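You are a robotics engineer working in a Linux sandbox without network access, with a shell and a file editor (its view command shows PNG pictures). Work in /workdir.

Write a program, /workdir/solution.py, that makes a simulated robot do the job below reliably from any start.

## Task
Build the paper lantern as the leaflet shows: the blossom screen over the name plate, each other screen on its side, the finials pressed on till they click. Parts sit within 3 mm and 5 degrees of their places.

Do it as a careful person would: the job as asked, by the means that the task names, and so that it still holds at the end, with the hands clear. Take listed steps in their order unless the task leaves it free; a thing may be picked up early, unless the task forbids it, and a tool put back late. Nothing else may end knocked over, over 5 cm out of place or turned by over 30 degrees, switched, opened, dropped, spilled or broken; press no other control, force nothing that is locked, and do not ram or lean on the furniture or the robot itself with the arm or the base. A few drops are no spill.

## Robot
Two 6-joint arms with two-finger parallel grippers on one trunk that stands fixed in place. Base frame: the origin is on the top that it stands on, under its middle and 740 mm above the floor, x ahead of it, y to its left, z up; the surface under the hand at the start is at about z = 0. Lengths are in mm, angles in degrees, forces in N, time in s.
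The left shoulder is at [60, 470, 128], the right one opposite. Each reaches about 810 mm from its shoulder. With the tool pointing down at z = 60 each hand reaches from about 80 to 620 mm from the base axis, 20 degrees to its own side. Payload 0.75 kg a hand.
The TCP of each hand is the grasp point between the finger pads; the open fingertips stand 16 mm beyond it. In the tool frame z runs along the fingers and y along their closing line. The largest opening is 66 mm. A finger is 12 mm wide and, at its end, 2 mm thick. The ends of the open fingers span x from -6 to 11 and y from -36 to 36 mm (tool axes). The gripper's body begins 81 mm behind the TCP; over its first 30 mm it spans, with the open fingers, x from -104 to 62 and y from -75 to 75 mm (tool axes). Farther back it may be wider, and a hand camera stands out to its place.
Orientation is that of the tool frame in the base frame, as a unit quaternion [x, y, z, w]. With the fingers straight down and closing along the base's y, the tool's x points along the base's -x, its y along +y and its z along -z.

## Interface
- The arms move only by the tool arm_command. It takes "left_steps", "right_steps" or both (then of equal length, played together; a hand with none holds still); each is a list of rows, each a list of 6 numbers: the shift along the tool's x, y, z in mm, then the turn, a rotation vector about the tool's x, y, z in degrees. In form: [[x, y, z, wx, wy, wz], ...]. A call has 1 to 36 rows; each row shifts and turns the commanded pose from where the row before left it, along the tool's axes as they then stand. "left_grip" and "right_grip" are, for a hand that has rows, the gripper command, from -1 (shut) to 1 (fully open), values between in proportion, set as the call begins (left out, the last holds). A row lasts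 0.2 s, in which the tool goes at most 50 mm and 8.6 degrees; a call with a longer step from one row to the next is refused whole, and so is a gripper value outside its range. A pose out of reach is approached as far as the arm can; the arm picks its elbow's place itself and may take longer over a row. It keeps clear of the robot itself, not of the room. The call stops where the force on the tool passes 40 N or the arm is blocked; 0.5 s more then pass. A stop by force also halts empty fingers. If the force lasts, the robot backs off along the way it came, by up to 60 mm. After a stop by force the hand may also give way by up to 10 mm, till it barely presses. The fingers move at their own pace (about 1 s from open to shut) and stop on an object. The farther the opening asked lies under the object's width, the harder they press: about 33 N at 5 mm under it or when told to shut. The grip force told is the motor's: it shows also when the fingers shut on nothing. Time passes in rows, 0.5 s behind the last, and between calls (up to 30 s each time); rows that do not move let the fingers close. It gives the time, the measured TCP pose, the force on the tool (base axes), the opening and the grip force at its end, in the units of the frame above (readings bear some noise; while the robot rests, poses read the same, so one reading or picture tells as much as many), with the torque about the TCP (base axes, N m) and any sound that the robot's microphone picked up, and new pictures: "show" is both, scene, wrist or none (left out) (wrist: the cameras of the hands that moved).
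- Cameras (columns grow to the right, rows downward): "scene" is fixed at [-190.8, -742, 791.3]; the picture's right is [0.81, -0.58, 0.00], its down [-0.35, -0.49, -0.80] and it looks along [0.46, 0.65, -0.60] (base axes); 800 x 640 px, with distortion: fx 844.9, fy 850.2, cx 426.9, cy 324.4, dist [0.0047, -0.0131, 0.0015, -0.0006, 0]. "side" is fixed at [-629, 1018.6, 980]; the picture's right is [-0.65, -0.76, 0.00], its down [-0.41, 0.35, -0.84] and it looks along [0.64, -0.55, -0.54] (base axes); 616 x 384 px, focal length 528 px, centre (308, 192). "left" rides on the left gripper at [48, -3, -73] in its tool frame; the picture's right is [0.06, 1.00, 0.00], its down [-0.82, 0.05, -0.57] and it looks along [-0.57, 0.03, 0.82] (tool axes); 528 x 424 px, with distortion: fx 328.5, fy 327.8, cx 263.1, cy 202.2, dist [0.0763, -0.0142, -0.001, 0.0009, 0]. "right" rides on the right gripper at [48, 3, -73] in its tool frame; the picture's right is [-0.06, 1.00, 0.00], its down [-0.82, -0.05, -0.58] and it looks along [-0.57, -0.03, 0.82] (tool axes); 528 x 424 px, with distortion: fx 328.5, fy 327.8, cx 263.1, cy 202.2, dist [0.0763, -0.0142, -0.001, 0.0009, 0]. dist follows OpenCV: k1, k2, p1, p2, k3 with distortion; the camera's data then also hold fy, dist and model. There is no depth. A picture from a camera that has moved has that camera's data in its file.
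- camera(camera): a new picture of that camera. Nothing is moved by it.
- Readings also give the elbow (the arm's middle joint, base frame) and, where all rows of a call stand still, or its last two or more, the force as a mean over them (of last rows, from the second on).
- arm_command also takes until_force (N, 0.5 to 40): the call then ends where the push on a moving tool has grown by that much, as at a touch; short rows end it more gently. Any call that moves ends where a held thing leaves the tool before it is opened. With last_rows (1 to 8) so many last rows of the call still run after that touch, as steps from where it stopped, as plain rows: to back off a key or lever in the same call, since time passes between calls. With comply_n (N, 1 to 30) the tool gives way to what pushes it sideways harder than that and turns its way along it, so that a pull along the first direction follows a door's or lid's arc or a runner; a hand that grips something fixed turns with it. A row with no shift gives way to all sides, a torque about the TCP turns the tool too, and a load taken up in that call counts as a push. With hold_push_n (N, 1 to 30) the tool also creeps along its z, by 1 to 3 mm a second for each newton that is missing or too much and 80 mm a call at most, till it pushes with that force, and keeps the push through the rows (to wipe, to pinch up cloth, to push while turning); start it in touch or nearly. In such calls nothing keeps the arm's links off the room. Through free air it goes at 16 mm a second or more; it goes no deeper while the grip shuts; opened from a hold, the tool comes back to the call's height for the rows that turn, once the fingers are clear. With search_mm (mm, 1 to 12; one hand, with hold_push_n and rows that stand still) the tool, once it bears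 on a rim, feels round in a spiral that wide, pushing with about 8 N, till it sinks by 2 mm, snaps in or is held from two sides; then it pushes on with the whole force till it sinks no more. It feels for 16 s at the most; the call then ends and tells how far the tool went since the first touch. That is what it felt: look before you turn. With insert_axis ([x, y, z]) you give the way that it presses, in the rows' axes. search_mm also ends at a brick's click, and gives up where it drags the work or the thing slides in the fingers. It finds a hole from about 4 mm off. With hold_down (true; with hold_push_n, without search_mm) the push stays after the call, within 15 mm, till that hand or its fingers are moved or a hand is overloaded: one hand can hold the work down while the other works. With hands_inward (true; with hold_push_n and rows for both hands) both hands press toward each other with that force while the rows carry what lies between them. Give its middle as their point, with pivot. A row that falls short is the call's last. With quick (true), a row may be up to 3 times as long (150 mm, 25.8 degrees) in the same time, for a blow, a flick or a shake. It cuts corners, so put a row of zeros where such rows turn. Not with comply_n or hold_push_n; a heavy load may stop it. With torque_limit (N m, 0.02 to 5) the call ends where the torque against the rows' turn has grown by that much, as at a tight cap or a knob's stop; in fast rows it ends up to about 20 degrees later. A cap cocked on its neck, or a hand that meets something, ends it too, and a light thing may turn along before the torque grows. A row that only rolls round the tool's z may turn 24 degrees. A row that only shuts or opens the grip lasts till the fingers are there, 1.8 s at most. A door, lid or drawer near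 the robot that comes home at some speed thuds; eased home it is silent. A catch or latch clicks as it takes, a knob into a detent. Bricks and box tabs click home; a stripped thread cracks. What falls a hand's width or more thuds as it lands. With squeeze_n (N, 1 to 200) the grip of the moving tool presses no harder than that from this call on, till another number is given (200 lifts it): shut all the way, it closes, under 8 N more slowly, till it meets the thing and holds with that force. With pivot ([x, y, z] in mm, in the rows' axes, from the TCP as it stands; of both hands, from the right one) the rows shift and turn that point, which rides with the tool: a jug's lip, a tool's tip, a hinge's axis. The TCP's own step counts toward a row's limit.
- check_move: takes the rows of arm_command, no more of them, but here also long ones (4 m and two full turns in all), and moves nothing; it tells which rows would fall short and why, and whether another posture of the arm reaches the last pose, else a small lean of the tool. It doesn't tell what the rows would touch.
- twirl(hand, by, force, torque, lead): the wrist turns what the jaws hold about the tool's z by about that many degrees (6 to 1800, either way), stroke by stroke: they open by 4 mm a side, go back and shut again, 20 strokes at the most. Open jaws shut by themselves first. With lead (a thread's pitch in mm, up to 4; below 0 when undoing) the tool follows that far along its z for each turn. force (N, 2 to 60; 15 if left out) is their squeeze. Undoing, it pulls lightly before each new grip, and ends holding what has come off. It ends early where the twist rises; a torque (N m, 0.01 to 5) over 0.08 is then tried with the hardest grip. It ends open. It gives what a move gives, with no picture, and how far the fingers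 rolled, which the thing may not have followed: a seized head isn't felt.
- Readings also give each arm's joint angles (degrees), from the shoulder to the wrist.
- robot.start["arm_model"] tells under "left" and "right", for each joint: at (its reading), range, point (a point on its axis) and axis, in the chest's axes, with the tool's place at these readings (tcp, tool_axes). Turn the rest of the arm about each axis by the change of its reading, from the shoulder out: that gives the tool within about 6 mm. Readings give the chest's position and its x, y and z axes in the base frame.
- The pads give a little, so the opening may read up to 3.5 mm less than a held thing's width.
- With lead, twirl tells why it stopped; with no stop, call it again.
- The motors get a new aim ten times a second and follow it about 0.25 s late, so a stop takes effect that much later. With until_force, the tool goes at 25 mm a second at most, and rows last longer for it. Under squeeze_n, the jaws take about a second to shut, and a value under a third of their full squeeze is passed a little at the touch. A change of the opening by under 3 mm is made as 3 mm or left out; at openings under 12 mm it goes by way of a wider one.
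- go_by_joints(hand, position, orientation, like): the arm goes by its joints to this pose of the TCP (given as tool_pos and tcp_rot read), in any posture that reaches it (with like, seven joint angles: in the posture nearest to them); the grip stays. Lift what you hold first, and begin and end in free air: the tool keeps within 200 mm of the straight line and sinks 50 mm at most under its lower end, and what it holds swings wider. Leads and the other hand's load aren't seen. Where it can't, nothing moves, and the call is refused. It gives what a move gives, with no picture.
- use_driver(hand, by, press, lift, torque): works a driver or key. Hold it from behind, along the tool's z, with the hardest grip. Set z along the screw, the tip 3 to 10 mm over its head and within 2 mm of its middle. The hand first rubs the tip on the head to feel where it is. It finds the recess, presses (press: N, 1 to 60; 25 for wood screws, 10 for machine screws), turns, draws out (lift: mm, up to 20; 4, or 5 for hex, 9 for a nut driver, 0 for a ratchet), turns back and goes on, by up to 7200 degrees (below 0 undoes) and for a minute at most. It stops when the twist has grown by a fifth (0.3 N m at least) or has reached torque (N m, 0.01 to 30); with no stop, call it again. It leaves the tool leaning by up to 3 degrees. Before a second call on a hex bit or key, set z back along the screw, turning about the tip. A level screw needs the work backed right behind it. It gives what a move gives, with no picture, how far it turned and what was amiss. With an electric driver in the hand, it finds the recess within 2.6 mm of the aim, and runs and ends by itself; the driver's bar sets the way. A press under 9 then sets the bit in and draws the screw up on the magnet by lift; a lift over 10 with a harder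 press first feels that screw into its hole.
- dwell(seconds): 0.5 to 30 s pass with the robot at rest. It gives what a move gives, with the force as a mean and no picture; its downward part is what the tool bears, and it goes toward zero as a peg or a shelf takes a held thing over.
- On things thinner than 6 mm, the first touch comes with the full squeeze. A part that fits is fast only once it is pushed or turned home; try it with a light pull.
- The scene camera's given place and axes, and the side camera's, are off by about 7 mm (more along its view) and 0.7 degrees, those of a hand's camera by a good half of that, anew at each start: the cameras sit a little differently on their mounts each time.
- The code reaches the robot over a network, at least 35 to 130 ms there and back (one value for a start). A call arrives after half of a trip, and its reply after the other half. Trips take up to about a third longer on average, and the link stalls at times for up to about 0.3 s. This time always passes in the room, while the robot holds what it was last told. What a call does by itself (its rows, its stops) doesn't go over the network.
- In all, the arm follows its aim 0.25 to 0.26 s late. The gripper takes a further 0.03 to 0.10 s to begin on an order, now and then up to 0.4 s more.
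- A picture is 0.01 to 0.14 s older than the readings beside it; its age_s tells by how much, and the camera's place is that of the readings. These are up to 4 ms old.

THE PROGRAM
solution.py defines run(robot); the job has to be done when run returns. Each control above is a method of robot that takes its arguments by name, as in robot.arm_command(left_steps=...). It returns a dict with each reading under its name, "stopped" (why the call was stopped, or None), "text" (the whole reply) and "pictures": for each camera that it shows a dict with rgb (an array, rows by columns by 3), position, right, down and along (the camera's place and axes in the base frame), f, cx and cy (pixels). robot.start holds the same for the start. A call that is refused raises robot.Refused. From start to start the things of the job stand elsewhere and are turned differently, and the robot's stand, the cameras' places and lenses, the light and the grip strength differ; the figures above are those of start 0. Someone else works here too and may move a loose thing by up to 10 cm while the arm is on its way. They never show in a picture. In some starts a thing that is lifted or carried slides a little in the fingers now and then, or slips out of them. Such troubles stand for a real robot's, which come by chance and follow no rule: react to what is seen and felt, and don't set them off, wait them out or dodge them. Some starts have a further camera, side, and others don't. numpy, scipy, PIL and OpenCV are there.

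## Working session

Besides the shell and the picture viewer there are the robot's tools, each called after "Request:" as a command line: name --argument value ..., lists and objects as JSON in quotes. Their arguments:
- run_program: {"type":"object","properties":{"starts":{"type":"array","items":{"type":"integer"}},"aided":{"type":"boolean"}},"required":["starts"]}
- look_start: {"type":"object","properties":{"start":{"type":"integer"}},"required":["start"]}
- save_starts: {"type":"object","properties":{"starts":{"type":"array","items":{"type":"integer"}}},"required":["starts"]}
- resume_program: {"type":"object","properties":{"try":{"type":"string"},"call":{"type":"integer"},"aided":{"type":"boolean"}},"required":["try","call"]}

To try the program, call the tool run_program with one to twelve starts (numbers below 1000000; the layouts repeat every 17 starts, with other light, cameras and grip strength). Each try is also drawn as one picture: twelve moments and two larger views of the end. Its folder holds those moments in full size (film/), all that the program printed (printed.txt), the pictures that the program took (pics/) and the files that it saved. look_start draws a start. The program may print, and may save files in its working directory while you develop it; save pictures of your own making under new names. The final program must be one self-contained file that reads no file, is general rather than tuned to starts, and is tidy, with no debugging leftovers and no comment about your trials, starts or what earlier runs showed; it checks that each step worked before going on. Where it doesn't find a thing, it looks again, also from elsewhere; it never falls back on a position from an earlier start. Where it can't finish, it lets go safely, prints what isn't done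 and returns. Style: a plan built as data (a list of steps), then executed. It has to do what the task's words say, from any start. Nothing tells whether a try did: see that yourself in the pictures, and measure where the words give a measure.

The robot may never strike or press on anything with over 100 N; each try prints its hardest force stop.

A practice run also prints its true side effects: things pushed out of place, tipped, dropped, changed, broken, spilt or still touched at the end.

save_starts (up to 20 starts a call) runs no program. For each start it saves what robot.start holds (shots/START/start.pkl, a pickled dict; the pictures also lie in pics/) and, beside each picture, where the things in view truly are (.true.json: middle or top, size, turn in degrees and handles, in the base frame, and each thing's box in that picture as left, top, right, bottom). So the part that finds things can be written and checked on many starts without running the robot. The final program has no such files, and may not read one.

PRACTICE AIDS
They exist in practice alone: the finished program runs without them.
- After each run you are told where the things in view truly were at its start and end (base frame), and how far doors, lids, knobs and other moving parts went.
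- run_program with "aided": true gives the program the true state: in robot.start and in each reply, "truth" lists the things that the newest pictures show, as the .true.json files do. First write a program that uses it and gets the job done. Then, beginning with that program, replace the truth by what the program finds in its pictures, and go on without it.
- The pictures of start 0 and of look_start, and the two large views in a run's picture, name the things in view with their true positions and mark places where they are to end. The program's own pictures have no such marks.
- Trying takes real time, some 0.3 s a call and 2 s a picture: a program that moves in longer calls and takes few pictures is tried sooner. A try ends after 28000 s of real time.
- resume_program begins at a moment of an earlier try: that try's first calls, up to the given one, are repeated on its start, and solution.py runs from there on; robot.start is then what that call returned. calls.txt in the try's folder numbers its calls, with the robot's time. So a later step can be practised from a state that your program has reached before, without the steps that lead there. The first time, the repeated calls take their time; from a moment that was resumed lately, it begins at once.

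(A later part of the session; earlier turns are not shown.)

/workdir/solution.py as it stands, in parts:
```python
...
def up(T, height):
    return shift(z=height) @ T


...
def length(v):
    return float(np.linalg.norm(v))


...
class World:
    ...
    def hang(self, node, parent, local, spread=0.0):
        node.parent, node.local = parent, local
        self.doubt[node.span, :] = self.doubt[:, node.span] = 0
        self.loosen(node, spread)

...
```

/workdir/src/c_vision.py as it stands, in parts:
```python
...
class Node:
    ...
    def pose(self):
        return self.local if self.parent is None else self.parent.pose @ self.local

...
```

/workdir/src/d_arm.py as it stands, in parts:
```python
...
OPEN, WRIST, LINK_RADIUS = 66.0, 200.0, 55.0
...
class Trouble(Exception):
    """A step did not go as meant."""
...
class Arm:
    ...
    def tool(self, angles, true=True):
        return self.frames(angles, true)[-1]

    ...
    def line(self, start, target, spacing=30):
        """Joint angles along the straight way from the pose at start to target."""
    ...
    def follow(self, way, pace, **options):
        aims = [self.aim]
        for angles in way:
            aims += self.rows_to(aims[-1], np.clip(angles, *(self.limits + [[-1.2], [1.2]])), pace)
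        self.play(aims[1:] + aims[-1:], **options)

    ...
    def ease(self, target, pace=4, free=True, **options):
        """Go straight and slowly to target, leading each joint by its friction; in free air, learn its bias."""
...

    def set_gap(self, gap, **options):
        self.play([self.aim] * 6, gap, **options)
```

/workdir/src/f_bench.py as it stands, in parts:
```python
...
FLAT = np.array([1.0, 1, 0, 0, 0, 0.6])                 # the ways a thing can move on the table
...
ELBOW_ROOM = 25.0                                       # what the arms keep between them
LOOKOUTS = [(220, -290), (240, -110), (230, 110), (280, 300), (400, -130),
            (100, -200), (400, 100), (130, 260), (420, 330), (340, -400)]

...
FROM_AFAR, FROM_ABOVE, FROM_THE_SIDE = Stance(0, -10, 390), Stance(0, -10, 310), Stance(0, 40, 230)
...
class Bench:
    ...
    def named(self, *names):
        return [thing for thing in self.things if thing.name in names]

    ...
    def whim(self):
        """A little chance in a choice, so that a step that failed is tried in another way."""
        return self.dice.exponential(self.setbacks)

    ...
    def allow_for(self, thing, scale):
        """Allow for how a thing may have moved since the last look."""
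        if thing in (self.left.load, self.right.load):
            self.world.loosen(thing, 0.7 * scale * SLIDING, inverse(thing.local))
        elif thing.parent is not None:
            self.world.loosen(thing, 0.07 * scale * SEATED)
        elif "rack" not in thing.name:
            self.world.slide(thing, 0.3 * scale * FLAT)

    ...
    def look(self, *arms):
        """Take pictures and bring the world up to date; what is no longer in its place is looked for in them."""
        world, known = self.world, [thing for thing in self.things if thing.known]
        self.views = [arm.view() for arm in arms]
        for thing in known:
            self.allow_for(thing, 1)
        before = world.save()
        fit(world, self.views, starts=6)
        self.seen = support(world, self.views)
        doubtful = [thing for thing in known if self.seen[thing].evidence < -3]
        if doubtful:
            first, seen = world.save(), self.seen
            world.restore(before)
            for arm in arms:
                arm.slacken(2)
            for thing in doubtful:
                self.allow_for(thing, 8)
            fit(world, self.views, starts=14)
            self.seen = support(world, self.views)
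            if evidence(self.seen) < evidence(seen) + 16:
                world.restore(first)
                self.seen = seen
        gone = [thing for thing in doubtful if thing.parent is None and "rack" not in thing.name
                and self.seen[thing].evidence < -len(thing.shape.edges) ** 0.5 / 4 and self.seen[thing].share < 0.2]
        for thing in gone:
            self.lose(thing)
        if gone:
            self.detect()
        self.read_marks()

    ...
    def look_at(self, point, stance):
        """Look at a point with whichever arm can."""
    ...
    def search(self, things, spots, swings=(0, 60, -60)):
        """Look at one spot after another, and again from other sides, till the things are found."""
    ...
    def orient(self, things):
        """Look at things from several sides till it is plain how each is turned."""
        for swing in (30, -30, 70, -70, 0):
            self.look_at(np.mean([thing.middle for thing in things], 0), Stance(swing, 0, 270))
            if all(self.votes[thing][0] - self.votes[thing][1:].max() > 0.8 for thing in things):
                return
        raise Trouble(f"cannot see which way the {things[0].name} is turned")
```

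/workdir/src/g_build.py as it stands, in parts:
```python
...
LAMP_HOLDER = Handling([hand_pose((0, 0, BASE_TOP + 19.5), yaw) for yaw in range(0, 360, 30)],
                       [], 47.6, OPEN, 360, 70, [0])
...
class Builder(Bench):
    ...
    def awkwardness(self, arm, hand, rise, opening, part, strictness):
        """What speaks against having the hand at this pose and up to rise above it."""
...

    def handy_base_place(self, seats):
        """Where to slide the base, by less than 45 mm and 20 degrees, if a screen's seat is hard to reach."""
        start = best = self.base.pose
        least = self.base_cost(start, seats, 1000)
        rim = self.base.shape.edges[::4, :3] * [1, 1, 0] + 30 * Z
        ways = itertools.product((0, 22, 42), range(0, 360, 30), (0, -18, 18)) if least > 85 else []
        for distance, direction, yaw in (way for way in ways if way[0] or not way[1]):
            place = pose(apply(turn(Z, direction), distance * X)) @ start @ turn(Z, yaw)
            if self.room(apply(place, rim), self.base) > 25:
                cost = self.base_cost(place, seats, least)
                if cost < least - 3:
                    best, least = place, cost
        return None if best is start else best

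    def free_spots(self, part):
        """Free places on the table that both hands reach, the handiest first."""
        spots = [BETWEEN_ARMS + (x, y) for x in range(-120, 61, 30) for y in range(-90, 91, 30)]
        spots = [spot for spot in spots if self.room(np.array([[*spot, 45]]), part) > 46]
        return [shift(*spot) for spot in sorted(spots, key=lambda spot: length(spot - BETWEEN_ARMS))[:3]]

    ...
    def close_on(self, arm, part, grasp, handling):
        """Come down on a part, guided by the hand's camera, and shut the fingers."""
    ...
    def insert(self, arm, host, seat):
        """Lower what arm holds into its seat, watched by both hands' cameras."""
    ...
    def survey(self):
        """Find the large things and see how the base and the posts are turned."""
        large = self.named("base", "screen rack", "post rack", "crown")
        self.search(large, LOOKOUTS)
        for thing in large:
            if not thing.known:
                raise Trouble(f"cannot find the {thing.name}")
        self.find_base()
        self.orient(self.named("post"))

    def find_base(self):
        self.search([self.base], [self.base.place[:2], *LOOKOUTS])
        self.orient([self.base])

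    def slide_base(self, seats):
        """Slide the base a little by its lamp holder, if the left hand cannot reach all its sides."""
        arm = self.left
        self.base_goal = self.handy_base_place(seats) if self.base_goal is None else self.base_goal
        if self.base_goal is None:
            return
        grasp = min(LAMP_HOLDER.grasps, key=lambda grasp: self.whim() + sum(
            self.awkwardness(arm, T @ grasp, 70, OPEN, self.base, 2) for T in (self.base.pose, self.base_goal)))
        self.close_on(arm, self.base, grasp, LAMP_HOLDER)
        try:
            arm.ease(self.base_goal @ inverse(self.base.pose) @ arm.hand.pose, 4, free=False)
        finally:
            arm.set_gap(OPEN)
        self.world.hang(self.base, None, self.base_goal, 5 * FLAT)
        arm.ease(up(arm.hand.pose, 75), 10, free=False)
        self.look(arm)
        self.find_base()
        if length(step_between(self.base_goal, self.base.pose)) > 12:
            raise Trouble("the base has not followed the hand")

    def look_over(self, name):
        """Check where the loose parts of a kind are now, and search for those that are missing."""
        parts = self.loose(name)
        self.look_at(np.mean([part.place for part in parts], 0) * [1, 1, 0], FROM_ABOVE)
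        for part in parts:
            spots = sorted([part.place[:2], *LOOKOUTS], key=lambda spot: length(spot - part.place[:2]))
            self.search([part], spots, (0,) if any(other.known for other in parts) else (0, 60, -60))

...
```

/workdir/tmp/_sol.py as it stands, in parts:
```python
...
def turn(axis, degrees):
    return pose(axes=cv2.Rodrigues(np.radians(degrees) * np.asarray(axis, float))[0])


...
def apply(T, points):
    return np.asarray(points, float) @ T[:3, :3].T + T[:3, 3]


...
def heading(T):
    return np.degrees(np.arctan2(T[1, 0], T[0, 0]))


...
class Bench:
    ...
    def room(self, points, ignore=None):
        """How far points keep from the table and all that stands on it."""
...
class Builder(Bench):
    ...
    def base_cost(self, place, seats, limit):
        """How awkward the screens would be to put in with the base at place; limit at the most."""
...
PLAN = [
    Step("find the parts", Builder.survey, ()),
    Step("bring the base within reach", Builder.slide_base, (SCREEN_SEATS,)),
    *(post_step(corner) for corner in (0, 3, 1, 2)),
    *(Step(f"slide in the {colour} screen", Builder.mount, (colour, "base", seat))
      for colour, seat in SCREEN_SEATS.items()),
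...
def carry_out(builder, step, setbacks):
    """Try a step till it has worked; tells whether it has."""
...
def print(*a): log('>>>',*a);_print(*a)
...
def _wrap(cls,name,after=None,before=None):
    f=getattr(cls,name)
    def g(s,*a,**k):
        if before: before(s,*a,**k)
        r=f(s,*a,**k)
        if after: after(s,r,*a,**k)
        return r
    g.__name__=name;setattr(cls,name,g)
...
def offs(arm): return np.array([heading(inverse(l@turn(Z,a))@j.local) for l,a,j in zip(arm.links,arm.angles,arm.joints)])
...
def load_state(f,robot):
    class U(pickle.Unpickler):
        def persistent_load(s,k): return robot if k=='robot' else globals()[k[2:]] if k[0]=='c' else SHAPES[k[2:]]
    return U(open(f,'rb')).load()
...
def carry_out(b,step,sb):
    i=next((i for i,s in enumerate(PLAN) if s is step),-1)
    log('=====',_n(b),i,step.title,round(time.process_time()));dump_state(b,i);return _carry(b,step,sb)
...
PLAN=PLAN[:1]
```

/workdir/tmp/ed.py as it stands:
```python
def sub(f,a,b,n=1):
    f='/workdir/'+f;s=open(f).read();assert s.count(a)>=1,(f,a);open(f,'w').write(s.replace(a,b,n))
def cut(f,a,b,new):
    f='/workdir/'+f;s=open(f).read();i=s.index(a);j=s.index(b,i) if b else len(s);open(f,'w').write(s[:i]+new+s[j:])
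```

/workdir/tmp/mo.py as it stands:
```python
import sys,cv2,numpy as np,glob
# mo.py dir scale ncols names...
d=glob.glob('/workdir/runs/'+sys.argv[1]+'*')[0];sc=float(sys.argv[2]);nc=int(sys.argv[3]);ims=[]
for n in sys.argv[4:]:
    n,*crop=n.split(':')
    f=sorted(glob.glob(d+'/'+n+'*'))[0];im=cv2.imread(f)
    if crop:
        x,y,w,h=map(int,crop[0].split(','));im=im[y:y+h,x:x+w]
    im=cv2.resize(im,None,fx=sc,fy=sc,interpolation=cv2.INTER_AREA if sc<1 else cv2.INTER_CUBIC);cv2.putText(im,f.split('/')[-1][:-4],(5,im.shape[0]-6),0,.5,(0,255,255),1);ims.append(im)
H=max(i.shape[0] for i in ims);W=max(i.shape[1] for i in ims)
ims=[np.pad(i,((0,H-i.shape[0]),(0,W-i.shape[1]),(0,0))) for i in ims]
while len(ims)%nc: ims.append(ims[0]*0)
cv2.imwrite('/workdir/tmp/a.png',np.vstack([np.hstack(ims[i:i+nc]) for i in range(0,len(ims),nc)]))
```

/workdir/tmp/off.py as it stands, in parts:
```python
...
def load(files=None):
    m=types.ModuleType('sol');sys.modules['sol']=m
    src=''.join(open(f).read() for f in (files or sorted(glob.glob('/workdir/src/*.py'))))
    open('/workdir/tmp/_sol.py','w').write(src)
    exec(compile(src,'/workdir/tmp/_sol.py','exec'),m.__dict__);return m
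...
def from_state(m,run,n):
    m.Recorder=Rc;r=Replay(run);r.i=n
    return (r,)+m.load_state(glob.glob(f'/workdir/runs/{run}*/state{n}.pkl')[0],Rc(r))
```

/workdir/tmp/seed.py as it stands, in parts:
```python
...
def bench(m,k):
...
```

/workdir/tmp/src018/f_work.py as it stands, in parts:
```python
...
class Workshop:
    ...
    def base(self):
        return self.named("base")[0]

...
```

```bash
cd /workdir && cat > tmp/t19.py <<'E'
from seed import *
m=load()
for k in (12,11,15,3):
    s=bench(m,k);st=s.base.pose;rim=s.base.shape.edges[::4,:3]*[1,1,0]+30*m.Z
    print(k,st[:2,3],round(m.heading(st)),'now',round(s.base_cost(st,m.SCREEN_SEATS,1000)))
    for d in (25,42):
        print('  ',d,[(a,round(s.room(m.apply(P,rim),s.base)),round(s.base_cost(P,m.SCREEN_SEATS,300))) for a in range(-30,121,30) for P in [m.pose(m.apply(m.turn(m.Z,a),d*m.X))@st]])
E
time python3 tmp/t19.py
```

```text
12 [194.  72.] -80 now 153
   25 [(-30, 34, 127), (0, 34, 90), (30, 23, 81), (60, 14, 88), (90, 11, 125), (120, 14, 169)]
   42 [(-30, 26, 107), (0, 34, 74), (30, 16, 69), (60, 8, 72), (90, 8, 112), (120, 8, 183)]
11 [211.  52.] -87 now 159
   25 [(-30, 24, 125), (0, 25, 84), (30, 12, 77), (60, 11, 91), (90, 23, 85), (120, 34, 89)]
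   42 [(-30, 16, 148), (0, 26, 86), (30, 8, 69), (60, 8, 72), (90, 22, 77), (120, 29, 84)]
15 [218. 103.] -71 now 52
   25 [(-30, 6, 31), (0, 18, 28), (30, 31, 27), (60, 23, 28), (90, 20, 31), (120, 23, 73)]
   42 [(-30, 5, 35), (0, 18, 28), (30, 24, 27), (60, 8, 27), (90, 8, 29), (120, 8, 89)]
3 [250.  71.] -82 now 73
   25 [(-30, 34, 74), (0, 34, 68), (30, 24, 65), (60, 15, 66), (90, 12, 66), (120, 15, 69)]
   42 [(-30, 28, 83), (0, 34, 67), (30, 15, 64), (60, 8, 64), (90, 8, 66), (120, 8, 69)]
real	0m30.504s
user	0m30.291s
sys	0m0.093s
```

```bash
cd /workdir && python3 - <<'E'
import sys;sys.path.insert(0,'tmp')
from ed import *
cut('src/g_build.py','    def handy_base_place(','    def free_spots(','''    def handy_base_place(self, seats):
        """Where to slide the base, by 4 cm at the most, if a screen's seat is hard to reach."""
        start = best = self.base.pose
        least = self.base_cost(start, seats, 1000)
        rim = self.base.shape.edges[::4, :3] * [1, 1, 0] + 30 * Z
        for distance, direction in itertools.product((25, 40), range(0, 360, 15)) if least > 90 else []:
            place = pose(apply(turn(Z, direction), distance * X)) @ start
            if self.room(apply(place, rim), self.base) > 21:
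                cost = self.base_cost(place, seats, least)
                if cost < least - 3:
                    best, least = place, cost
        return best

''')
cut('src/g_build.py','    def slide_base(','    def look_over(','''    def slide_base(self, seats):
        """Slide the base a little by its lamp holder, if the left hand cannot reach all its sides."""
        arm, base = self.left, self.base
        self.base_goal = self.handy_base_place(seats) if self.base_goal is None else self.base_goal
        if length(self.base_goal[:3, 3] - base.place) < 10:
            return
        grasp = min(LAMP_HOLDER.grasps, key=lambda grasp: self.whim() + sum(
            self.awkwardness(arm, T @ grasp, 70, OPEN, base, 2) for T in (base.pose, self.base_goal)))
        self.close_on(arm, base, grasp, LAMP_HOLDER)
        start = arm.hand.place
        try:
            arm.drag(self.base_goal[:3, 3] - base.place)
        finally:
            self.world.hang(base, None, pose((arm.hand.place - start) * [1, 1, 0]) @ base.pose, 4 * FLAT)
            arm.set_gap(OPEN)
        arm.ease(up(arm.hand.pose, 75), 10, free=False)
        self.look(arm)
        self.find_base()
        if length(self.base_goal[:3, 3] - base.place) > 10:
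            raise Trouble("the base has not followed the hand")

''')
sub('src/d_arm.py','    def set_gap(','''    def drag(self, way):
        """Shift the hand along way against friction, aiming ahead of it by what it lags; then take the pull off."""
        goal, aim = self.hand.place + way, self.tool(self.aim)
        for _ in range(5):
            rest = (goal - self.hand.place) * [1, 1, 0]
            if length(rest) > 3:
                aim = pose(rest * min(1, 25 / length(rest))) @ aim
                self.follow(self.line(self.aim, aim, 10), 3)
        self.ease(self.hand.pose, free=False)

    def set_gap(''')
sub('src/g_build.py','''        self.search(large, LOOKOUTS)
''','''        self.find_base()
        self.search(large, LOOKOUTS)
''')
sub('src/g_build.py','''        self.find_base()
        self.orient(self.named("post"))''','''        self.orient(self.named("post"))''')
sub('src/g_build.py','''large = self.named("base", "screen rack",''','''large = self.named("screen rack",''')
sub('src/g_build.py','''        self.search([self.base], [self.base.place[:2], *LOOKOUTS])
        self.orient([self.base])''','''        self.search([self.base], LOOKOUTS)
        if not self.base.known:
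            raise Trouble("cannot find the base")
        self.orient([self.base])''')
sub('src/f_bench.py','''LOOKOUTS = [(220, -290), (240, -110), (230, 110), (280, 300), (400, -130),
            (100, -200), (400, 100), (130, 260), (420, 330), (340, -400)]''','''LOOKOUTS = [(230, 110), (280, 300), (240, -110), (220, -290), (400, -130),
            (100, -200), (400, 100), (130, 260), (420, 330), (340, -400)]''')
sub('src/f_bench.py','''            for thing in doubtful:
                self.allow_for(thing, 8)
''','''            for thing in doubtful:
                self.allow_for(thing, 8 if thing.parent else 20)
''')
sub('src/f_bench.py','''        elif "rack" not in thing.name:
            self.world.slide''','''        elif scale > 1 or "rack" not in thing.name:
            self.world.slide''')
sub('src/g_build.py','''        self.look_at(np.mean([part.place for part in parts], 0) * [1, 1, 0], FROM_ABOVE)
''','''        places = [part.place for part in parts if part.known]
        if places:
            self.look_at(np.mean(places, 0), FROM_ABOVE)
''')
E
tmp/mk.sh tmp/dev.py; cp solution.py tmp/sol022.py
```

```text
(no output)
```

Request:
run_program --starts '[12,1]' --aided true

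```text
start 12: the program ran to its end; ended at 1489 s after 692 calls; force stops 0; side effects: none; picture: runs/022_start12/film.png
truly, at the start (base frame, mm): lantern base middle [194.0, 72.0, 54.0], turned -80.0 degrees; grooved post middle [185.0, 292.0, 81.0], turned -90.0 degrees; grooved post middle [245.0, 292.0, 81.0], turned 0.0 degrees; grooved post middle [185.0, 237.0, 81.0], turned -90.0 degrees; grooved post middle [245.0, 237.0, 81.0], turned 180.0 degrees; pink blossom screen middle [250.0, -145.0, 59.0], turned -90.0 degrees; green bamboo screen middle [150.0, -145.0, 59.0], turned -90.0 degrees; red leaf screen middle [300.0, -145.0, 59.0], turned -90.0 degrees; blue snowflake screen middle [200.0, -145.0, 59.0], turned -90.0 degrees; crown frame middle [390.0, 285.0, 16.0], turned -93.0 degrees; finial middle [97.0, -182.0, 16.0], turned -170.0 degrees; finial middle [403.0, -147.0, 16.0], turned -177.0 degrees; finial middle [335.0, -282.0, 16.0], turned 159.0 degrees; lantern leaflet middle [593.0, 489.0, 133.0], turned -89.0 degrees
truly, at the end (base frame, mm): lantern base middle [231.0, 80.0, 54.0], turned -81.0 degrees; grooved post middle [179.0, 9.0, 93.0], turned 8.0 degrees; grooved post middle [301.0, 28.0, 93.0], turned 99.0 degrees; grooved post middle [185.0, 237.0, 81.0], turned -90.0 degrees; grooved post middle [282.0, 151.0, 93.0], turned -171.0 degrees; pink blossom screen middle [250.0, -145.0, 59.0], turned -90.0 degrees; green bamboo screen middle [150.0, -145.0, 59.0], turned -90.0 degrees; red leaf screen middle [300.0, -145.0, 59.0], turned -90.0 degrees; blue snowflake screen middle [200.0, -145.0, 59.0], turned -90.0 degrees; crown frame middle [390.0, 285.0, 16.0], turned -93.0 degrees; finial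 middle [97.0, -182.0, 16.0], turned -170.0 degrees; finial middle [403.0, -147.0, 16.0], turned -177.0 degrees; finial middle [335.0, -282.0, 16.0], turned 159.0 degrees; lantern leaflet middle [593.0, 489.0, 133.0], turned -89.0 degrees
set a post at corner 4: the post is not where it was
set a post at corner 3: sees no way to take a post
set a post at corner 3: sees no way to take a post
set a post at corner 3: sees no way to take a post
set a post at corner 3: sees no way to take a post
set a post at corner 3: sees no way to take a post
Not done: set a post at corner 3; slide in the blue screen; slide in the red screen; slide in the pink screen; slide in the green screen; lay on the crown; look over the finials; press on a finial at corner 1; look over the finials; press on a finial at corner 2; look over the finials; press on a finial at corner 3; look over the finials; press on a finial at corner 4; check the lantern

start 1: the program ran to its end; ended at 1043 s after 614 calls; force stops 0; side effects: none; picture: runs/022_start1/film.png
truly, at the start (base frame, mm): lantern base middle [234.0, 127.0, 54.0], turned -90.0 degrees; grooved post middle [185.0, 342.0, 81.0], turned -90.0 degrees; grooved post middle [245.0, 342.0, 81.0], turned 0.0 degrees; grooved post middle [185.0, 287.0, 81.0], turned -90.0 degrees; grooved post middle [245.0, 287.0, 81.0], turned 180.0 degrees; pink blossom screen middle [250.0, -95.0, 59.0], turned -90.0 degrees; green bamboo screen middle [150.0, -95.0, 59.0], turned -90.0 degrees; red leaf screen middle [300.0, -95.0, 59.0], turned -90.0 degrees; blue snowflake screen middle [200.0, -95.0, 59.0], turned -90.0 degrees; crown frame middle [379.0, 315.0, 16.0], turned -93.0 degrees; finial middle [152.0, -219.0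, 16.0], turned 174.0 degrees; finial middle [187.0, -282.0, 16.0], turned 174.0 degrees; finial middle [318.0, -196.0, 16.0], turned -179.0 degrees; finial middle [298.0, -292.0, 16.0], turned -167.0 degrees; lantern leaflet middle [606.0, 540.0, 133.0], turned -89.0 degrees
truly, at the end (base frame, mm): lantern base middle [234.0, 127.0, 54.0], turned -90.0 degrees; grooved post middle [296.0, 189.0, 93.0], turned 179.0 degrees; grooved post middle [171.0, 66.0, 93.0], turned 0.0 degrees; grooved post middle [172.0, 189.0, 93.0], turned -90.0 degrees; grooved post middle [295.0, 65.0, 93.0], turned 90.0 degrees; pink blossom screen middle [171.0, 127.0, 88.0], turned -90.0 degrees; green bamboo screen middle [233.0, 65.0, 88.0], turned 0.0 degrees; red leaf screen middle [296.0, 127.0, 88.0], turned -90.0 degrees; blue snowflake screen middle [234.0, 189.0, 88.0], turned 0.0 degrees; crown frame middle [234.0, 127.0, 150.0], turned 180.0 degrees; finial middle [171.0, 66.0, 172.0], turned 121.0 degrees; finial middle [295.0, 65.0, 172.0], turned -176.0 degrees; finial middle [296.0, 189.0, 172.0], turned -167.0 degrees; finial middle [172.0, 189.0, 172.0], turned -155.0 degrees; lantern leaflet middle [606.0, 540.0, 133.0], turned -89.0 degrees
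find the parts: cannot see which way the base is turned
press on a finial at corner 2: sees no way to take a finial
press on a finial at corner 4: sees no way to take a finial
The lantern is built.
```

```bash
cd /workdir && grep -v -E "match|bear" runs/022_start12/log.txt | cut -c1-200 | awk '/=====.* 1 bring/,/=====.* 2 set/' ; grep -v -E "match|bear" runs/022_start12/log.txt | cut -c1-200 | grep -B14 -A6 "not where it was"; grep -E "bear post " runs/022_start12/log.txt | head -5
```

```text
===== 21 1 bring the base within reach 18
look 23 l base:257/0.92 screen r:170/0.91 blue:58/0.66 red:107/0.92 pink:112/0.95 green:63/0.75
look 25 l base:276/0.89 screen r:211/0.93 blue:24/0.79 red:57/0.95 pink:62/0.95 green:21/1.00 finial:8/1.00
  closed 29 [ 1.26 -0.31  1.68  0.28  0.23  0.12] 47.6
look 36 l base:277/0.89 screen r:146/0.91 blue:36/1.00 red:77/0.97 pink:33/0.73 green:28/0.75
watch left True [238.72  86.17  53.96] [186.91 148.   217.04] 10
look 38 l base:270/0.85 screen r:80/0.99 red:100/0.96 pink:40/0.88 post:13/0.54 crown:68/0.72
oriented [('base', array([239.,  86.]), -79, array([ 1.12, -0.82, -0.9 , -0.45]))]
===== 38 2 set a post at corner 1 38
look 62 lr base:353/0.91 screen r:64/0.95 post rac:7/0.29 red:147/0.95 pink:56/1.00 post:32/0.69 post:389/0.76 crown:119/0.72
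    miss [-0.4   0.97 16.37 -0.08  0.12 -0.04] inhand [-1.18 -0.02 -0.39 -0.54 -0.16 -0.32] 19.1 [ 0.9 -0.9  1.2]
look 65 lr base:356/0.90 screen r:64/0.95 post rac:7/0.71 red:146/0.96 pink:56/1.00 post:34/0.94 post:389/0.89 crown:131/0.68
    miss [ 1.25 -0.21 17.24  0.02 -0.16  0.02] inhand [-1.22 -0.02 -0.32 -0.52 -0.09 -0.32] 19.1 [-1.5  3.3 -1.4]
look 68 lr base:357/0.90 screen r:64/0.97 post rac:9/0.44 red:146/0.97 pink:57/1.00 post:34/0.94 post:390/0.89 crown:129/0.69
    miss [ 1.   -0.38 17.15 -0.01 -0.16  0.01] inhand [-1.22 -0.02 -0.31 -0.5  -0.1  -0.31] 19.1 [-2.4  4.5 -2.8]
look 71 lr base:342/0.90 screen r:63/0.95 post rac:8/0.50 red:141/0.96 pink:57/1.00 post:34/0.94 post:376/0.76 crown:113/0.72
    miss [-0.19 -0.77  9.08 -0.22  0.01  0.02] inhand [-1.2  -0.01 -0.35 -0.52 -0.17 -0.35] 19.1 [0.5 1.3 1.5]
look 76 lr base:345/0.94 screen r:51/0.92 post rac:7/0.57 red:172/0.97 pink:59/0.98 post:34/0.97 post:300/0.88 crown:162/0.90
SITS post True [ 0.13 -0.54 -1.09  0.48 -0.08  0.16]
===== 76 3 set a post at corner 4 50
MOVE 76 post left 5.3 from [183.6  229.97   5.95] tilt 1 to [181.03  12.4   18.3 ]
look 79 l base:207/0.91 screen r:124/0.92 post rac:45/0.58 blue:28/0.61 red:59/0.93 pink:30/0.87 green:27/0.96 post:87/0.24 post:151/0.23 post:8/0.50 crown:80/0.47 finial:13/1.00
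LOSE 79 post [185.64 231.62  80.44] Support(expected=87, share=np.float64(0.2413793103448276))
>>> set a post at corner 4: the post is not where it was
watch left True [214.31 259.99   5.6 ] [200.99 291.33 222.99] 10
look 83 l base:136/0.83 screen r:42/0.93 post rac:111/0.93 blue:7/0.00 red:16/0.94 pink:13/1.00 post:63/0.78 post:104/0.85 post:21/0.95 crown:198/0.59
watch left True [184.66 231.59   0.  ] [168.21 280.49 298.35] 9
look 85 l base:217/0.95 screen r:86/0.85 post rac:65/0.89 blue:27/0.63 red:47/0.89 pink:40/0.85 post:45/0.91 post:74/0.85 post:37/0.78 crown:168/0.68
watch left True [360.11 266.02   8.63] [336.11 296.74 232.1 ] 9
look 87 l base:88/1.00 post rac:56/0.62 post:62/0.66 crown:228/0.51
   bear post rack 119 [218.9  272.43  -0.  ] post r:42/0.95 post:59/0.73 post:61/0.62 post:48/0.71 post:53/0.68
   bear post rack 0 [216.93 269.9   -0.  ] post r:48/0.35 post:26/0.35 post:62/0.42 post:59/0.31 post:58/0.55
   bear post 0 [178.26 324.09  31.5 ] post:98/0.30
   bear post 0 [655.98 301.93  10.  ] post:63/0.16
   bear post 0 [163.55 321.03  31.5 ] post:33/0.24
```

```bash
cd /workdir && grep -v -E "match|bear" runs/022_start1/log.txt | cut -c1-180 | head -16; grep -E "=====|MOVE|LOSE|found|>>>|SITS|pressed" runs/022_start1/log.txt | cut -c1-130 | tail -62
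```

```text
===== 0 0 find the parts 1
watch left True [230. 110.   0.] [214.  150.8 306. ] 10
look 3 l 
found base [235.07 130.46  53.96] -176 0 base:243/0.76
found screen rack [234.27 -95.51  12.5 ] 3 0 base:247/0.76 screen r:136/0.92 blue:45/0.93 red:84/0.74 pink:38/0.76 green:39/1.00
found crown [368.71 321.51  16.  ] 90 0 base:247/0.76 screen r:136/0.93 blue:45/0.93 red:84/0.74 pink:38/0.76 green:40/1.00 crown:82/0.73
watch left True [232.12 127.01  53.96] [176.13 182.97 220.26] 10
look 5 l base:219/0.74 screen r:106/0.97 red:106/0.93 pink:71/0.93 crown:122/0.94
watch left True [233.72 126.34  53.96] [253.52 206.46 221.54] 10
look 7 l base:277/0.82 screen r:135/0.92 blue:48/0.67 red:33/0.91 pink:36/0.97 green:81/0.89
watch left True [233.53 125.9   53.96] [176.72 183.31 220.81] 10
look 9 l base:254/0.85 screen r:89/0.98 red:106/0.92 pink:58/0.90 green:6/1.00 crown:134/0.85
watch left True [233.73 125.9   53.96] [300.87 173.6  222.52] 10
look 11 l base:248/0.85 screen r:117/0.89 blue:77/0.88 green:104/0.96
watch left True [233.46 125.04  53.96] [200.6  198.2  221.49] 10
look 13 l base:272/0.90 screen r:93/0.88 blue:38/0.74 red:94/0.81 pink:79/0.89 crown:64/0.91
SITS post True [-0.03 -0.13 -0.11 -0.01  0.    0.02]
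===== 149 6 slide in the blue screen 62
MOVE 149 blue left 6.3 from [200.87 -95.5    4.7 ] tilt 10 to [234.7  189.08  33.3 ]
SITS blue True [ 0.85 -2.11  0.83 -0.82 -0.09 -0.04]
===== 195 7 slide in the red screen 74
MOVE 195 red left 5.8 from [301.35 -95.4    4.7 ] tilt 10 to [296.49 127.14  33.3 ]
SITS red True [ 1.05 -0.28  1.4  -0.27  0.17  0.18]
===== 244 8 slide in the pink screen 85
MOVE 244 pink left 4.4 from [251.   -95.46   4.68] tilt 10 to [172.34 127.12  33.3 ]
SITS pink True [ 1.72  0.51  1.7  -0.08  0.05  0.04]
===== 290 9 slide in the green screen 96
MOVE 290 green left 29.4 from [150.07 -95.8    4.73] tilt 10 to [234.44  64.99  33.3 ]
SITS green True [ 0.58 -1.7   0.65 -0.73  0.2  -0.01]
===== 336 10 lay on the crown 109
MOVE 336 crown left 1.6 from [380.62 314.31  10.  ] tilt 0 to [235.03 127.15 144.3 ]
SITS crown True [ 0.67  0.15 -1.36 -0.24 -0.12  0.22]
===== 368 11 look over the finials 119
found finial [ 299.2  -292.28   16.  ] -81 0 base:125/0.89 screen r:269/0.89 pink:9/1.00 green:32/1.00 post:45/0.87 post:25/0.44 c
found finial [ 188.37 -282.57   16.  ] -48 0 base:124/0.90 screen r:268/0.89 pink:9/1.00 green:32/1.00 post:45/0.82 post:24/0.46 c
found finial [ 153.66 -219.15   16.  ] 73 0 base:124/0.89 screen r:266/0.89 pink:10/1.00 green:32/1.00 post:44/0.82 post:24/0.46 c
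found finial [ 318.5  -196.43   16.  ] 86 0 base:100/0.98 screen r:303/0.91 green:63/1.00 post:37/0.76 post:58/0.53 crown:98/0.95 
===== 377 12 press on a finial at corner 1 129
MOVE 377 finial right 12.3 from [ 318.5  -196.43    0.  ] tilt 0 to [380. -30.   0.]
MOVE 397 finial left 3.6 from [380.65 -29.91   0.  ] tilt 10 to [297.66 190.47 155.36]
  pressed 426 True
SITS finial True [-0.44 -0.4   0.61 -0.52  0.01  0.47]
===== 430 13 look over the finials 142
===== 432 14 press on a finial at corner 2 142
MOVE 432 finial right 12.3 from [ 299.53 -292.17    0.  ] tilt 0 to [380. -30.   0.]
>>> press on a finial at corner 2: sees no way to take a finial
MOVE 455 finial left 4.3 from [380.84 -29.74  -0.  ] tilt 10 to [172.46 190.42 155.49]
  pressed 489 True
SITS finial True [ 0.09  0.24  0.47  0.39  0.72 -0.06]
===== 493 15 look over the finials 156
===== 495 16 press on a finial at corner 3 157
MOVE 495 finial right 12.3 from [ 153.66 -219.18    0.  ] tilt 0 to [380. -30.   0.]
MOVE 515 finial left 4.2 from [379.6  -31.17  -0.  ] tilt 10 to [172.92  66.68 155.48]
  pressed 545 True
SITS finial True [ 0.03  0.08  0.84 -0.19 -0.21  0.02]
===== 549 17 look over the finials 167
===== 551 18 press on a finial at corner 4 167
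MOVE 551 finial right 12.4 from [ 188.62 -282.51    0.  ] tilt 0 to [380. -30.   0.]
>>> press on a finial at corner 4: sees no way to take a finial
MOVE 574 finial left 3.6 from [379.97 -29.63   0.  ] tilt 10 to [296.43  65.84 155.13]
  pressed 604 True
SITS finial True [-1.    0.43  1.15 -0.05 -0.66  0.16]
===== 608 19 check the lantern 180
SITS post True [-0.07 -0.09 -0.6  -0.07 -0.05  0.03]
SITS post True [-0.37  0.36 -0.45  0.04 -0.04  0.36]
SITS post True [-0.13 -0.24 -0.07  0.03 -0.09 -0.77]
SITS post True [-0.51 -0.38 -0.69 -0.15  0.2  -0.24]
SITS blue True [ 0.35 -0.47  0.37  0.48  0.03  0.24]
SITS red True [ 0.24 -0.42  0.09  0.55  0.15 -0.11]
SITS pink True [-0.45  0.74  1.13 -3.45 -1.6   0.41]
SITS green True [ 0.23  0.37  0.46  0.31 -0.02 -0.  ]
SITS crown True [ 0.08 -0.38 -0.79  0.08  0.11  0.  ]
SITS finial True [-0.29 -0.62  0.41 -0.16 -0.01  0.42]
SITS finial True [-0.32  0.11  0.56  0.14  0.45 -0.05]
SITS finial True [-0.29  0.26  0.71 -0.27 -0.39  0.04]
SITS finial True [-0.81  0.34  0.93  0.04 -0.74  0.12]
===== 612 -1 draw the hands clear 181
>>> The lantern is built.
```

```bash
cd /workdir && grep -v -E "match|bear" runs/022_start12/log.txt | cut -c1-250 | head -24; python3 tmp/mo.py 022_start12 0.6 2 o079_left.jpg o038_left.jpg
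```

```text
===== 0 0 find the parts 1
watch left True [230. 110.   0.] [218.5 156.4 302.4] 9
look 3 l 
found base [185.91  72.41  53.96] 13 0 base:150/0.69
found crown [370.28 303.85   6.  ] -178 0 base:142/0.77 crown:153/0.89
watch left True [192.94  72.55  53.96] [173.68 152.   216.92] 10
look 5 l base:222/0.82
found screen rack [ 222.14 -138.18   12.5 ] 178 0 base:235/0.85 screen r:132/0.92 blue:46/0.72 red:89/0.96 pink:78/0.94 green:94/0.88
watch left True [198.71  80.    53.96] [234.62 155.25 218.72] 10
look 7 l base:287/0.84 screen r:117/0.94 blue:36/0.94 red:59/0.75 pink:40/0.78 green:76/0.87
found finial [  97.57 -171.73   16.  ] 147 0 base:265/0.96 screen r:116/0.94 blue:36/0.94 red:60/0.75 pink:40/0.78 green:78/0.87 finial:13/0.92
watch left True [198.2   81.49  53.96] [177.59 160.87 217.4 ] 10
look 9 l base:265/0.85 screen r:102/0.90 blue:54/0.69 red:89/0.97 pink:75/0.91 green:61/0.74
watch left True [199.3   80.79  53.96] [272.49 117.31 220.12] 10
look 11 l base:238/0.87 screen r:120/0.97 red:15/1.00 green:90/0.97
oriented [('base', array([201.,  80.]), -80, array([ 0.75, -0.56, -0.45, -0.15]))]
watch left True [230. 110.   0.] [218.94 151.59 294.25] 11
look 13 l base:160/0.88 screen r:87/0.86 blue:67/0.85 red:85/0.78 pink:41/0.73 crown:115/0.75
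watch left True [280. 300.   0.] [249.39 331.25 298.9 ] 10
look 15 l base:98/0.96 crown:269/0.77
found post rack [218.9  272.43  10.75] 1 0 base:96/0.97 post rac:42/0.95 post:59/0.73 post:61/0.62 post:48/0.71 post:53/0.68 crown:263/0.81
watch left True [219.86 272.53  80.48] [180.9  305.87 257.49] 0
look 17 l base:163/0.99 post rac:54/0.98 post:96/0.62 post:63/0.67 post:100/0.56 post:68/0.68 crown:182/0.94
watch left True [218.91 271.94  80.42] [225.91 325.35 256.01] 0
```

View /workdir/tmp/a.png

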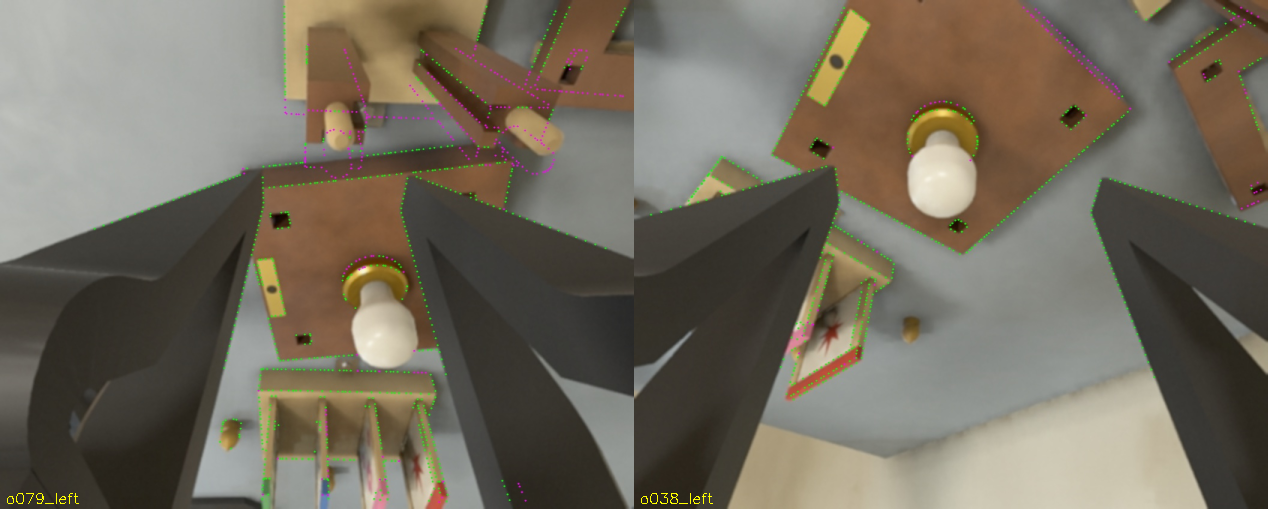

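```bash
cd /workdir && cat > tmp/t20.py <<'E'
from off import *
m=load(['/workdir/tmp/sol%s.py'%sys.argv[1][:3]]);m.log=lambda *a:None;m._draw=lambda s:None;m.dump_state=lambda *a:None
r,s,i=from_state(m,sys.argv[1],int(sys.argv[2]));r.stop=int(sys.argv[3])
def sd(t): return np.sqrt(np.diag(s.world.doubt)[t.span])[:2]
def show(s,_,*a):
    print(r.i,' '.join(f'{t.name[:6]}{t.place[:2].round(1)}±{sd(t).max():.1f}/{s.seen[t].share:.2f}' for t in s.named('base','post rack','screen rack','crown') if t.known),m.offs(s.left).round(1))
m._wrap(m.Bench,'look',show)
try:
    for st in m.PLAN[i:]: m.carry_out(s,st,(m.Trouble,r.Refused))
except Done: pass
E
python3 tmp/t20.py 022_start12 0 80
```

```text
3  [-0.  0. -0. -0.  0.  0.]
5 base[197.5  78.2]±5.2/0.82 crown[397.1 292.3]±4.9/0.00 [-0.1  0.3  0.4 -3.  -0.4 -3.7]
7 base[198.1  81.2]±4.0/0.84 screen[ 225.6 -136.8]±6.5/0.94 crown[400.8 293. ]±3.5/0.00 [ 0.2 -0.   0.8 -3.7 -0.5 -4.1]
9 base[199.3  80.8]±3.8/0.85 screen[ 227.  -136.9]±6.1/0.90 crown[401.6 293.1]±3.4/0.00 [ 0.2  0.   0.7 -3.9 -0.5 -3.9]
11 base[200.7  80.4]±3.7/0.87 screen[ 231.2 -137.3]±5.8/0.97 crown[400.7 294.7]±3.2/0.00 [ 0.3  0.2  0.5 -4.1 -0.6 -3.2]
13 base[200.8  80. ]±3.7/0.88 screen[ 231.4 -137.7]±5.7/0.86 crown[400.6 294. ]±3.1/0.75 [ 0.2  0.3  0.4 -4.  -0.6 -3.3]
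15 base[202.3  78.5]±3.6/0.96 screen[ 236.6 -138.9]±5.5/0.00 crown[396.4 295. ]±3.0/0.77 [ 0.1  0.6  0.1 -3.9 -0.5 -2.3]
17 base[202.6  78.3]±3.5/0.99 screen[ 238.4 -139.1]±5.3/0.00 post r[217.8 271.9]±2.0/0.98 crown[395.5 295.5]±2.9/0.93 [ 0.1  0.7 -0.  -3.8 -0.4 -1.9]
19 base[202.1  77.3]±3.5/0.94 screen[ 238.7 -139.6]±5.2/0.86 post r[217.3 270.9]±1.9/0.98 crown[394.6 293.6]±2.8/0.85 [ 0.1  0.8 -0.  -3.7 -0.4 -1.8]
21 base[201.7  77. ]±3.4/0.87 screen[ 239.2 -139.7]±5.1/0.00 post r[216.7 270.7]±1.9/1.00 crown[394.8 294.7]±2.8/0.78 [ 0.1  0.8 -0.  -3.7 -0.5 -1.6]
23 base[202.2  77. ]±3.4/0.92 screen[ 239.9 -139.5]±5.1/0.91 post r[216.6 270.8]±1.8/0.00 crown[394.7 295.1]±2.8/0.00 [ 0.2  0.8 -0.1 -3.7 -0.5 -1.5]
25 base[202.4  76.9]±3.4/0.89 screen[ 240.4 -139.5]±5.0/0.93 post r[216.7 270.7]±1.8/0.00 crown[394.8 295.2]±2.8/0.00 [ 0.2  0.8 -0.1 -3.7 -0.4 -1.4]
36 base[238.7  86.2]±2.5/0.89 screen[ 240.7 -139.3]±3.8/0.91 post r[216.5 270.8]±1.4/0.00 crown[394.5 295.5]±2.2/0.00 [ 0.3  0.7 -0.1 -3.8 -0.4 -1.3]
38 base[238.9  86. ]±2.5/0.85 screen[ 240.6 -139.5]±3.8/0.99 post r[216.6 270.8]±1.4/0.80 crown[397.9 298.5]±2.2/0.72 [ 0.3  0.8 -0.1 -3.8 -0.4 -1.3]
40 base[238.9  86.3]±2.5/0.87 screen[ 241.  -139.5]±3.8/0.86 post r[217.2 270.8]±1.4/0.99 crown[395.  298.2]±2.1/0.62 [ 0.2  0.7 -0.1 -3.8 -0.4 -1.4]
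42 base[238.8  86.4]±2.5/0.87 screen[ 240.5 -139.4]±3.8/0.79 post r[217.5 270.9]±1.4/0.96 crown[395.4 298.3]±2.1/0.70 [ 0.2  0.7 -0.  -3.8 -0.5 -1.4]
48 base[238.6  86.5]±2.5/0.73 screen[ 240.3 -139.5]±3.8/0.70 post r[217.6 270.8]±1.4/0.99 crown[395.6 298.2]±2.1/0.66 [ 0.2  0.7  0.  -3.8 -0.5 -1.5]
52 base[232.6  83.5]±1.8/0.88 screen[ 231.1 -142.3]±2.7/0.97 post r[214.6 268.5]±1.1/0.50 crown[392.8 293.9]±1.6/0.60 [ 1.1  0.7  0.  -3.8 -0.5 -1.5]
56 base[232.5  83.6]±1.8/0.89 screen[ 231.  -142.3]±2.7/0.97 post r[214.5 268.5]±1.1/0.50 crown[392.5 294.4]±1.6/0.66 [ 1.1  0.7  0.  -3.8 -0.5 -1.5]
59 base[232.3  83.6]±1.8/0.89 screen[ 231.  -142.3]±2.6/0.97 post r[214.4 268.5]±1.0/0.29 crown[392.4 294.7]±1.6/0.68 [ 1.1  0.7  0.  -3.9 -0.5 -1.5]
62 base[232.3  83.6]±1.8/0.90 screen[ 230.9 -142.4]±2.6/0.95 post r[214.3 268.5]±1.0/0.43 crown[392.3 294.8]±1.6/0.72 [ 1.1  0.7  0.  -3.9 -0.5 -1.5]
65 base[232.3  83.7]±1.8/0.90 screen[ 230.9 -142.3]±2.6/0.95 post r[214.  258.7]±2.5/0.71 crown[392.3 295.1]±1.6/0.68 [ 1.1  0.7  0.  -3.9 -0.5 -1.5]
68 base[232.3  83.7]±1.8/0.90 screen[ 230.9 -142.3]±2.6/0.97 post r[214.  257.8]±1.9/0.40 crown[392.3 295.2]±1.6/0.71 [ 1.1  0.7  0.  -3.9 -0.5 -1.5]
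71 base[232.3  83.7]±1.8/0.90 screen[ 230.9 -142.3]±2.6/0.95 post r[213.9 257.4]±1.7/0.50 crown[392.3 295.4]±1.6/0.72 [ 1.1  0.7  0.  -3.9 -0.4 -1.5]
76 base[232.4  83.5]±1.8/0.94 screen[ 230.7 -142.4]±2.6/0.92 post r[213.8 257.4]±1.6/0.57 crown[392.5 297. ]±1.6/0.90 [ 1.1  0.7  0.  -3.9 -0.5 -1.5]
79 base[232.5  83.4]±1.8/0.92 screen[ 230.7 -142.4]±2.6/0.93 post r[214.1 257.3]±1.1/0.57 crown[394.4 288.8]±1.7/0.71 [ 1.1  0.7  0.  -3.9 -0.5 -1.5]
set a post at corner 4: the post is not where it was
```

```bash
cd /workdir && cat > tmp/t21.py <<'E'
from off import *
import re,os
for pre in sys.argv[1:]:
    m=load([f'/workdir/tmp/sol{pre}.py'])
    for d in sorted(glob.glob(f'runs/{pre}*')):
        fs=glob.glob(d+'/state*.pkl')
        if not fs: continue
        f=max(fs,key=lambda f:int(re.findall(r'state(\d+)',f)[0]))
        s,i=m.load_state(f,None)
        print(d,i,*[m.offs(a).round(1) for a in (s.left,s.right)])
E
python3 tmp/t21.py 018 021 022
```

```text
runs/018_start2 [(<sol.Node object at 0x7fed52a95470>, array([[  1. ,   0. ,   0. ,  62. ],
       [  0. ,   1. ,   0. , -62. ],
       [  0. ,   0. ,   1. , 156.3],
       [  0. ,   0. ,   0. ,   1. ]]))] [ 0.7  0.3 -0.1 -2.2 -0.5 -4.4] [ 0.4  0.6 -0.4 -1.  -0.2 -1.8]
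runs/018_start3 [(<sol.Node object at 0x7fed52a97070>, array([[  1. ,   0. ,   0. ,  62. ],
       [  0. ,   1. ,   0. ,  62. ],
       [  0. ,   0. ,   1. , 156.3],
       [  0. ,   0. ,   0. ,   1. ]])), (<sol.Node object at 0x7fed52a970e0>, array([[  1. ,   0. ,   0. , -62. ],
       [  0. ,   1. ,   0. ,  62. ],
       [  0. ,   0. ,   1. , 156.3],
       [  0. ,   0. ,   0. ,   1. ]])), (<sol.Node object at 0x7fed52a97150>, array([[  1. ,   0. ,   0. , -62. ],
       [  0. ,   1. ,   0. , -62. ],
       [  0. ,   0. ,   1. , 156.3],
       [  0. ,   0. ,   0. ,   1. ]])), (<sol.Node object at 0x7fed52a971c0>, array([[  1. ,   0. ,   0. ,  62. ],
       [  0. ,   1. ,   0. , -62. ],
       [  0. ,   0. ,   1. , 156.3],
       [  0. ,   0. ,   0. ,   1. ]]))] [-0.3  0.1  0.   0.5  0.2  1.6] [-1.  -0.7  0.7  2.8 -0.5 -4.2]
runs/018_start4 [(<sol.Node object at 0x7fed50714fa0>, array([[  1. ,   0. ,   0. , -62. ],
       [  0. ,   1. ,   0. , -62. ],
       [  0. ,   0. ,   1. , 156.3],
       [  0. ,   0. ,   0. ,   1. ]])), (<sol.Node object at 0x7fed50715010>, array([[  1. ,   0. ,   0. ,  62. ],
       [  0. ,   1. ,   0. , -62. ],
       [  0. ,   0. ,   1. , 156.3],
       [  0. ,   0. ,   0. ,   1. ]]))] [ 0.8  0.2  0.3 -1.7 -1.4  0.4] [ 0.2  0.4 -0.5 -1.2  1.1 -0.1]
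runs/018_start5 [(<sol.Node object at 0x7fed50716120>, array([[  1. ,   0. ,   0. ,  62. ],
       [  0. ,   1. ,   0. ,  62. ],
       [  0. ,   0. ,   1. , 156.3],
       [  0. ,   0. ,   0. ,   1. ]])), (<sol.Node object at 0x7fed50716190>, array([[  1. ,   0. ,   0. , -62. ],
       [  0. ,   1. ,   0. ,  62. ],
       [  0. ,   0. ,   1. , 156.3],
       [  0. ,   0. ,   0. ,   1. ]])), (<sol.Node object at 0x7fed50716200>, array([[  1. ,   0. ,   0. , -62. ],
       [  0. ,   1. ,   0. , -62. ],
       [  0. ,   0. ,   1. , 156.3],
       [  0. ,   0. ,   0. ,   1. ]])), (<sol.Node object at 0x7fed50716270>, array([[  1. ,   0. ,   0. ,  62. ],
       [  0. ,   1. ,   0. , -62. ],
       [  0. ,   0. ,   1. , 156.3],
       [  0. ,   0. ,   0. ,   1. ]]))] [-1.1 -0.4  0.2  3.1  1.   3.4] [ 0.2  0.   0.4 -1.6  1.7 -0.6]
runs/018_start6 [(<sol.Node object at 0x7fed507173f0>, array([[  1. ,   0. ,   0. ,  62. ],
       [  0. ,   1. ,   0. , -62. ],
       [  0. ,   0. ,   1. , 156.3],
       [  0. ,   0. ,   0. ,   1. ]]))] [ 0.2  0.3 -0.  -2.1  0.8  1.1] [-0.2 -0.1 -0.2  1.8 -0.6  1.1]
runs/018_start8 [(<sol.Node object at 0x7fed52a97000>, array([[  1. ,   0. ,   0. ,  62. ],
       [  0. ,   1. ,   0. , -62. ],
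       [  0. ,   0. ,   1. , 156.3],
       [  0. ,   0. ,   0. ,   1. ]]))] [-0.9 -0.1  0.2  2.7  1.7  1.3] [-0.8 -0.8  0.9  2.2  1.4 -0.6]
runs/021_start1 -1 [-0.1 -0.  -0.1  0.1  0.1 -5.3] [ 0.6  0.4 -0.4 -1.3  0.   0.9]
runs/021_start11 -1 [ 1.3  0.9 -0.4 -5.   0.3 -1. ] [ 0.9  1.  -0.9 -3.8  0.3  1. ]
runs/021_start12 -1 [ 1.7  0.6 -0.2 -4.4 -0.4 -2.1] [ 0.5  0.7 -0.7 -1.1  0.1 -0.1]
runs/021_start5 -1 [-0.9 -0.4  0.1  3.2  1.1  3.5] [ 0.4 -0.3  0.7 -1.5  1.9 -0.2]
runs/021_start7 -1 [-2.  -0.1  0.   2.8  2.4  0.2] [ 0.4  0.   0.  -0.1 -0.8  3. ]
runs/021_start9 -1 [ 0.4  0.2 -0.1 -3.   1.   0. ] [-0.4  0.1 -0.2  2.2 -0.8  4.3]
runs/022_start1 -1 [-0.2  0.1 -0.2  0.1  0.1 -5.6] [ 0.6  0.3 -0.2 -1.4 -0.3  0.8]
runs/022_start12 -1 [ 1.8  0.9 -0.1 -3.9 -0.6 -1.8] [ 0.5  0.3 -0.3 -1.1  0.4 -0.2]
```

```bash
cd /workdir && grep -E "oriented" runs/022_start1/log.txt | cut -c1-150;  awk '/===== 432/,/MOVE 455/' runs/022_start1/log.txt | sed -E 's/(base|screen r|post|crown|green|pink|blue|red|post rac):[0-9]+\/[0-9.]+ ?//g' | cut -c1-170 | tail -22; python3 tmp/mo.py 022_start1 0.5 3 o005_left.jpg o007_left.jpg o013_left.jpg
```

```text
oriented [('base', array([234., 125.]), -90, array([ 0.92, -1.04, -0.9 ,  0.  ]))]
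oriented [('post', array([245., 342.]), 0, array([ 2.99,  1.31, -1.19,  0.49])), ('post', array([245., 287.]), 180, array([ 3.23,  0.35, -0.98,  1.9 ]
===== 432 14 press on a finial at corner 2 142
MOVE 432 finial right 12.3 from [ 299.53 -292.17    0.  ] tilt 0 to [380. -30.   0.]
look 434 r finial:54/0.85
look 436 r finial:72/0.78
  closed 440 [ 1.01  0.24  0.7  -0.17 -0.09 -0.24] 20.9
look 442 r finial:84/0.62
    miss [ 187.86 -204.24   22.82    0.26    0.04  -21.2 ] inhand [-0.41  0.12 -1.03  0.04 -0.75  0.  ] 20.9 [ 1.   0.9 -3.1]
look 444 r finial:84/0.51
    miss [-6.61  1.42 44.69  0.74  1.72  0.5 ] inhand [-0.14  0.1  -1.04 -0.61 -0.6  -0.1 ] 20.5 [0.  0.9 1.8]
look 452 r finial:57/0.86
>>> press on a finial at corner 2: sees no way to take a finial
MOVE 455 finial left 4.3 from [380.84 -29.74  -0.  ] tilt 10 to [172.46 190.42 155.49]
```

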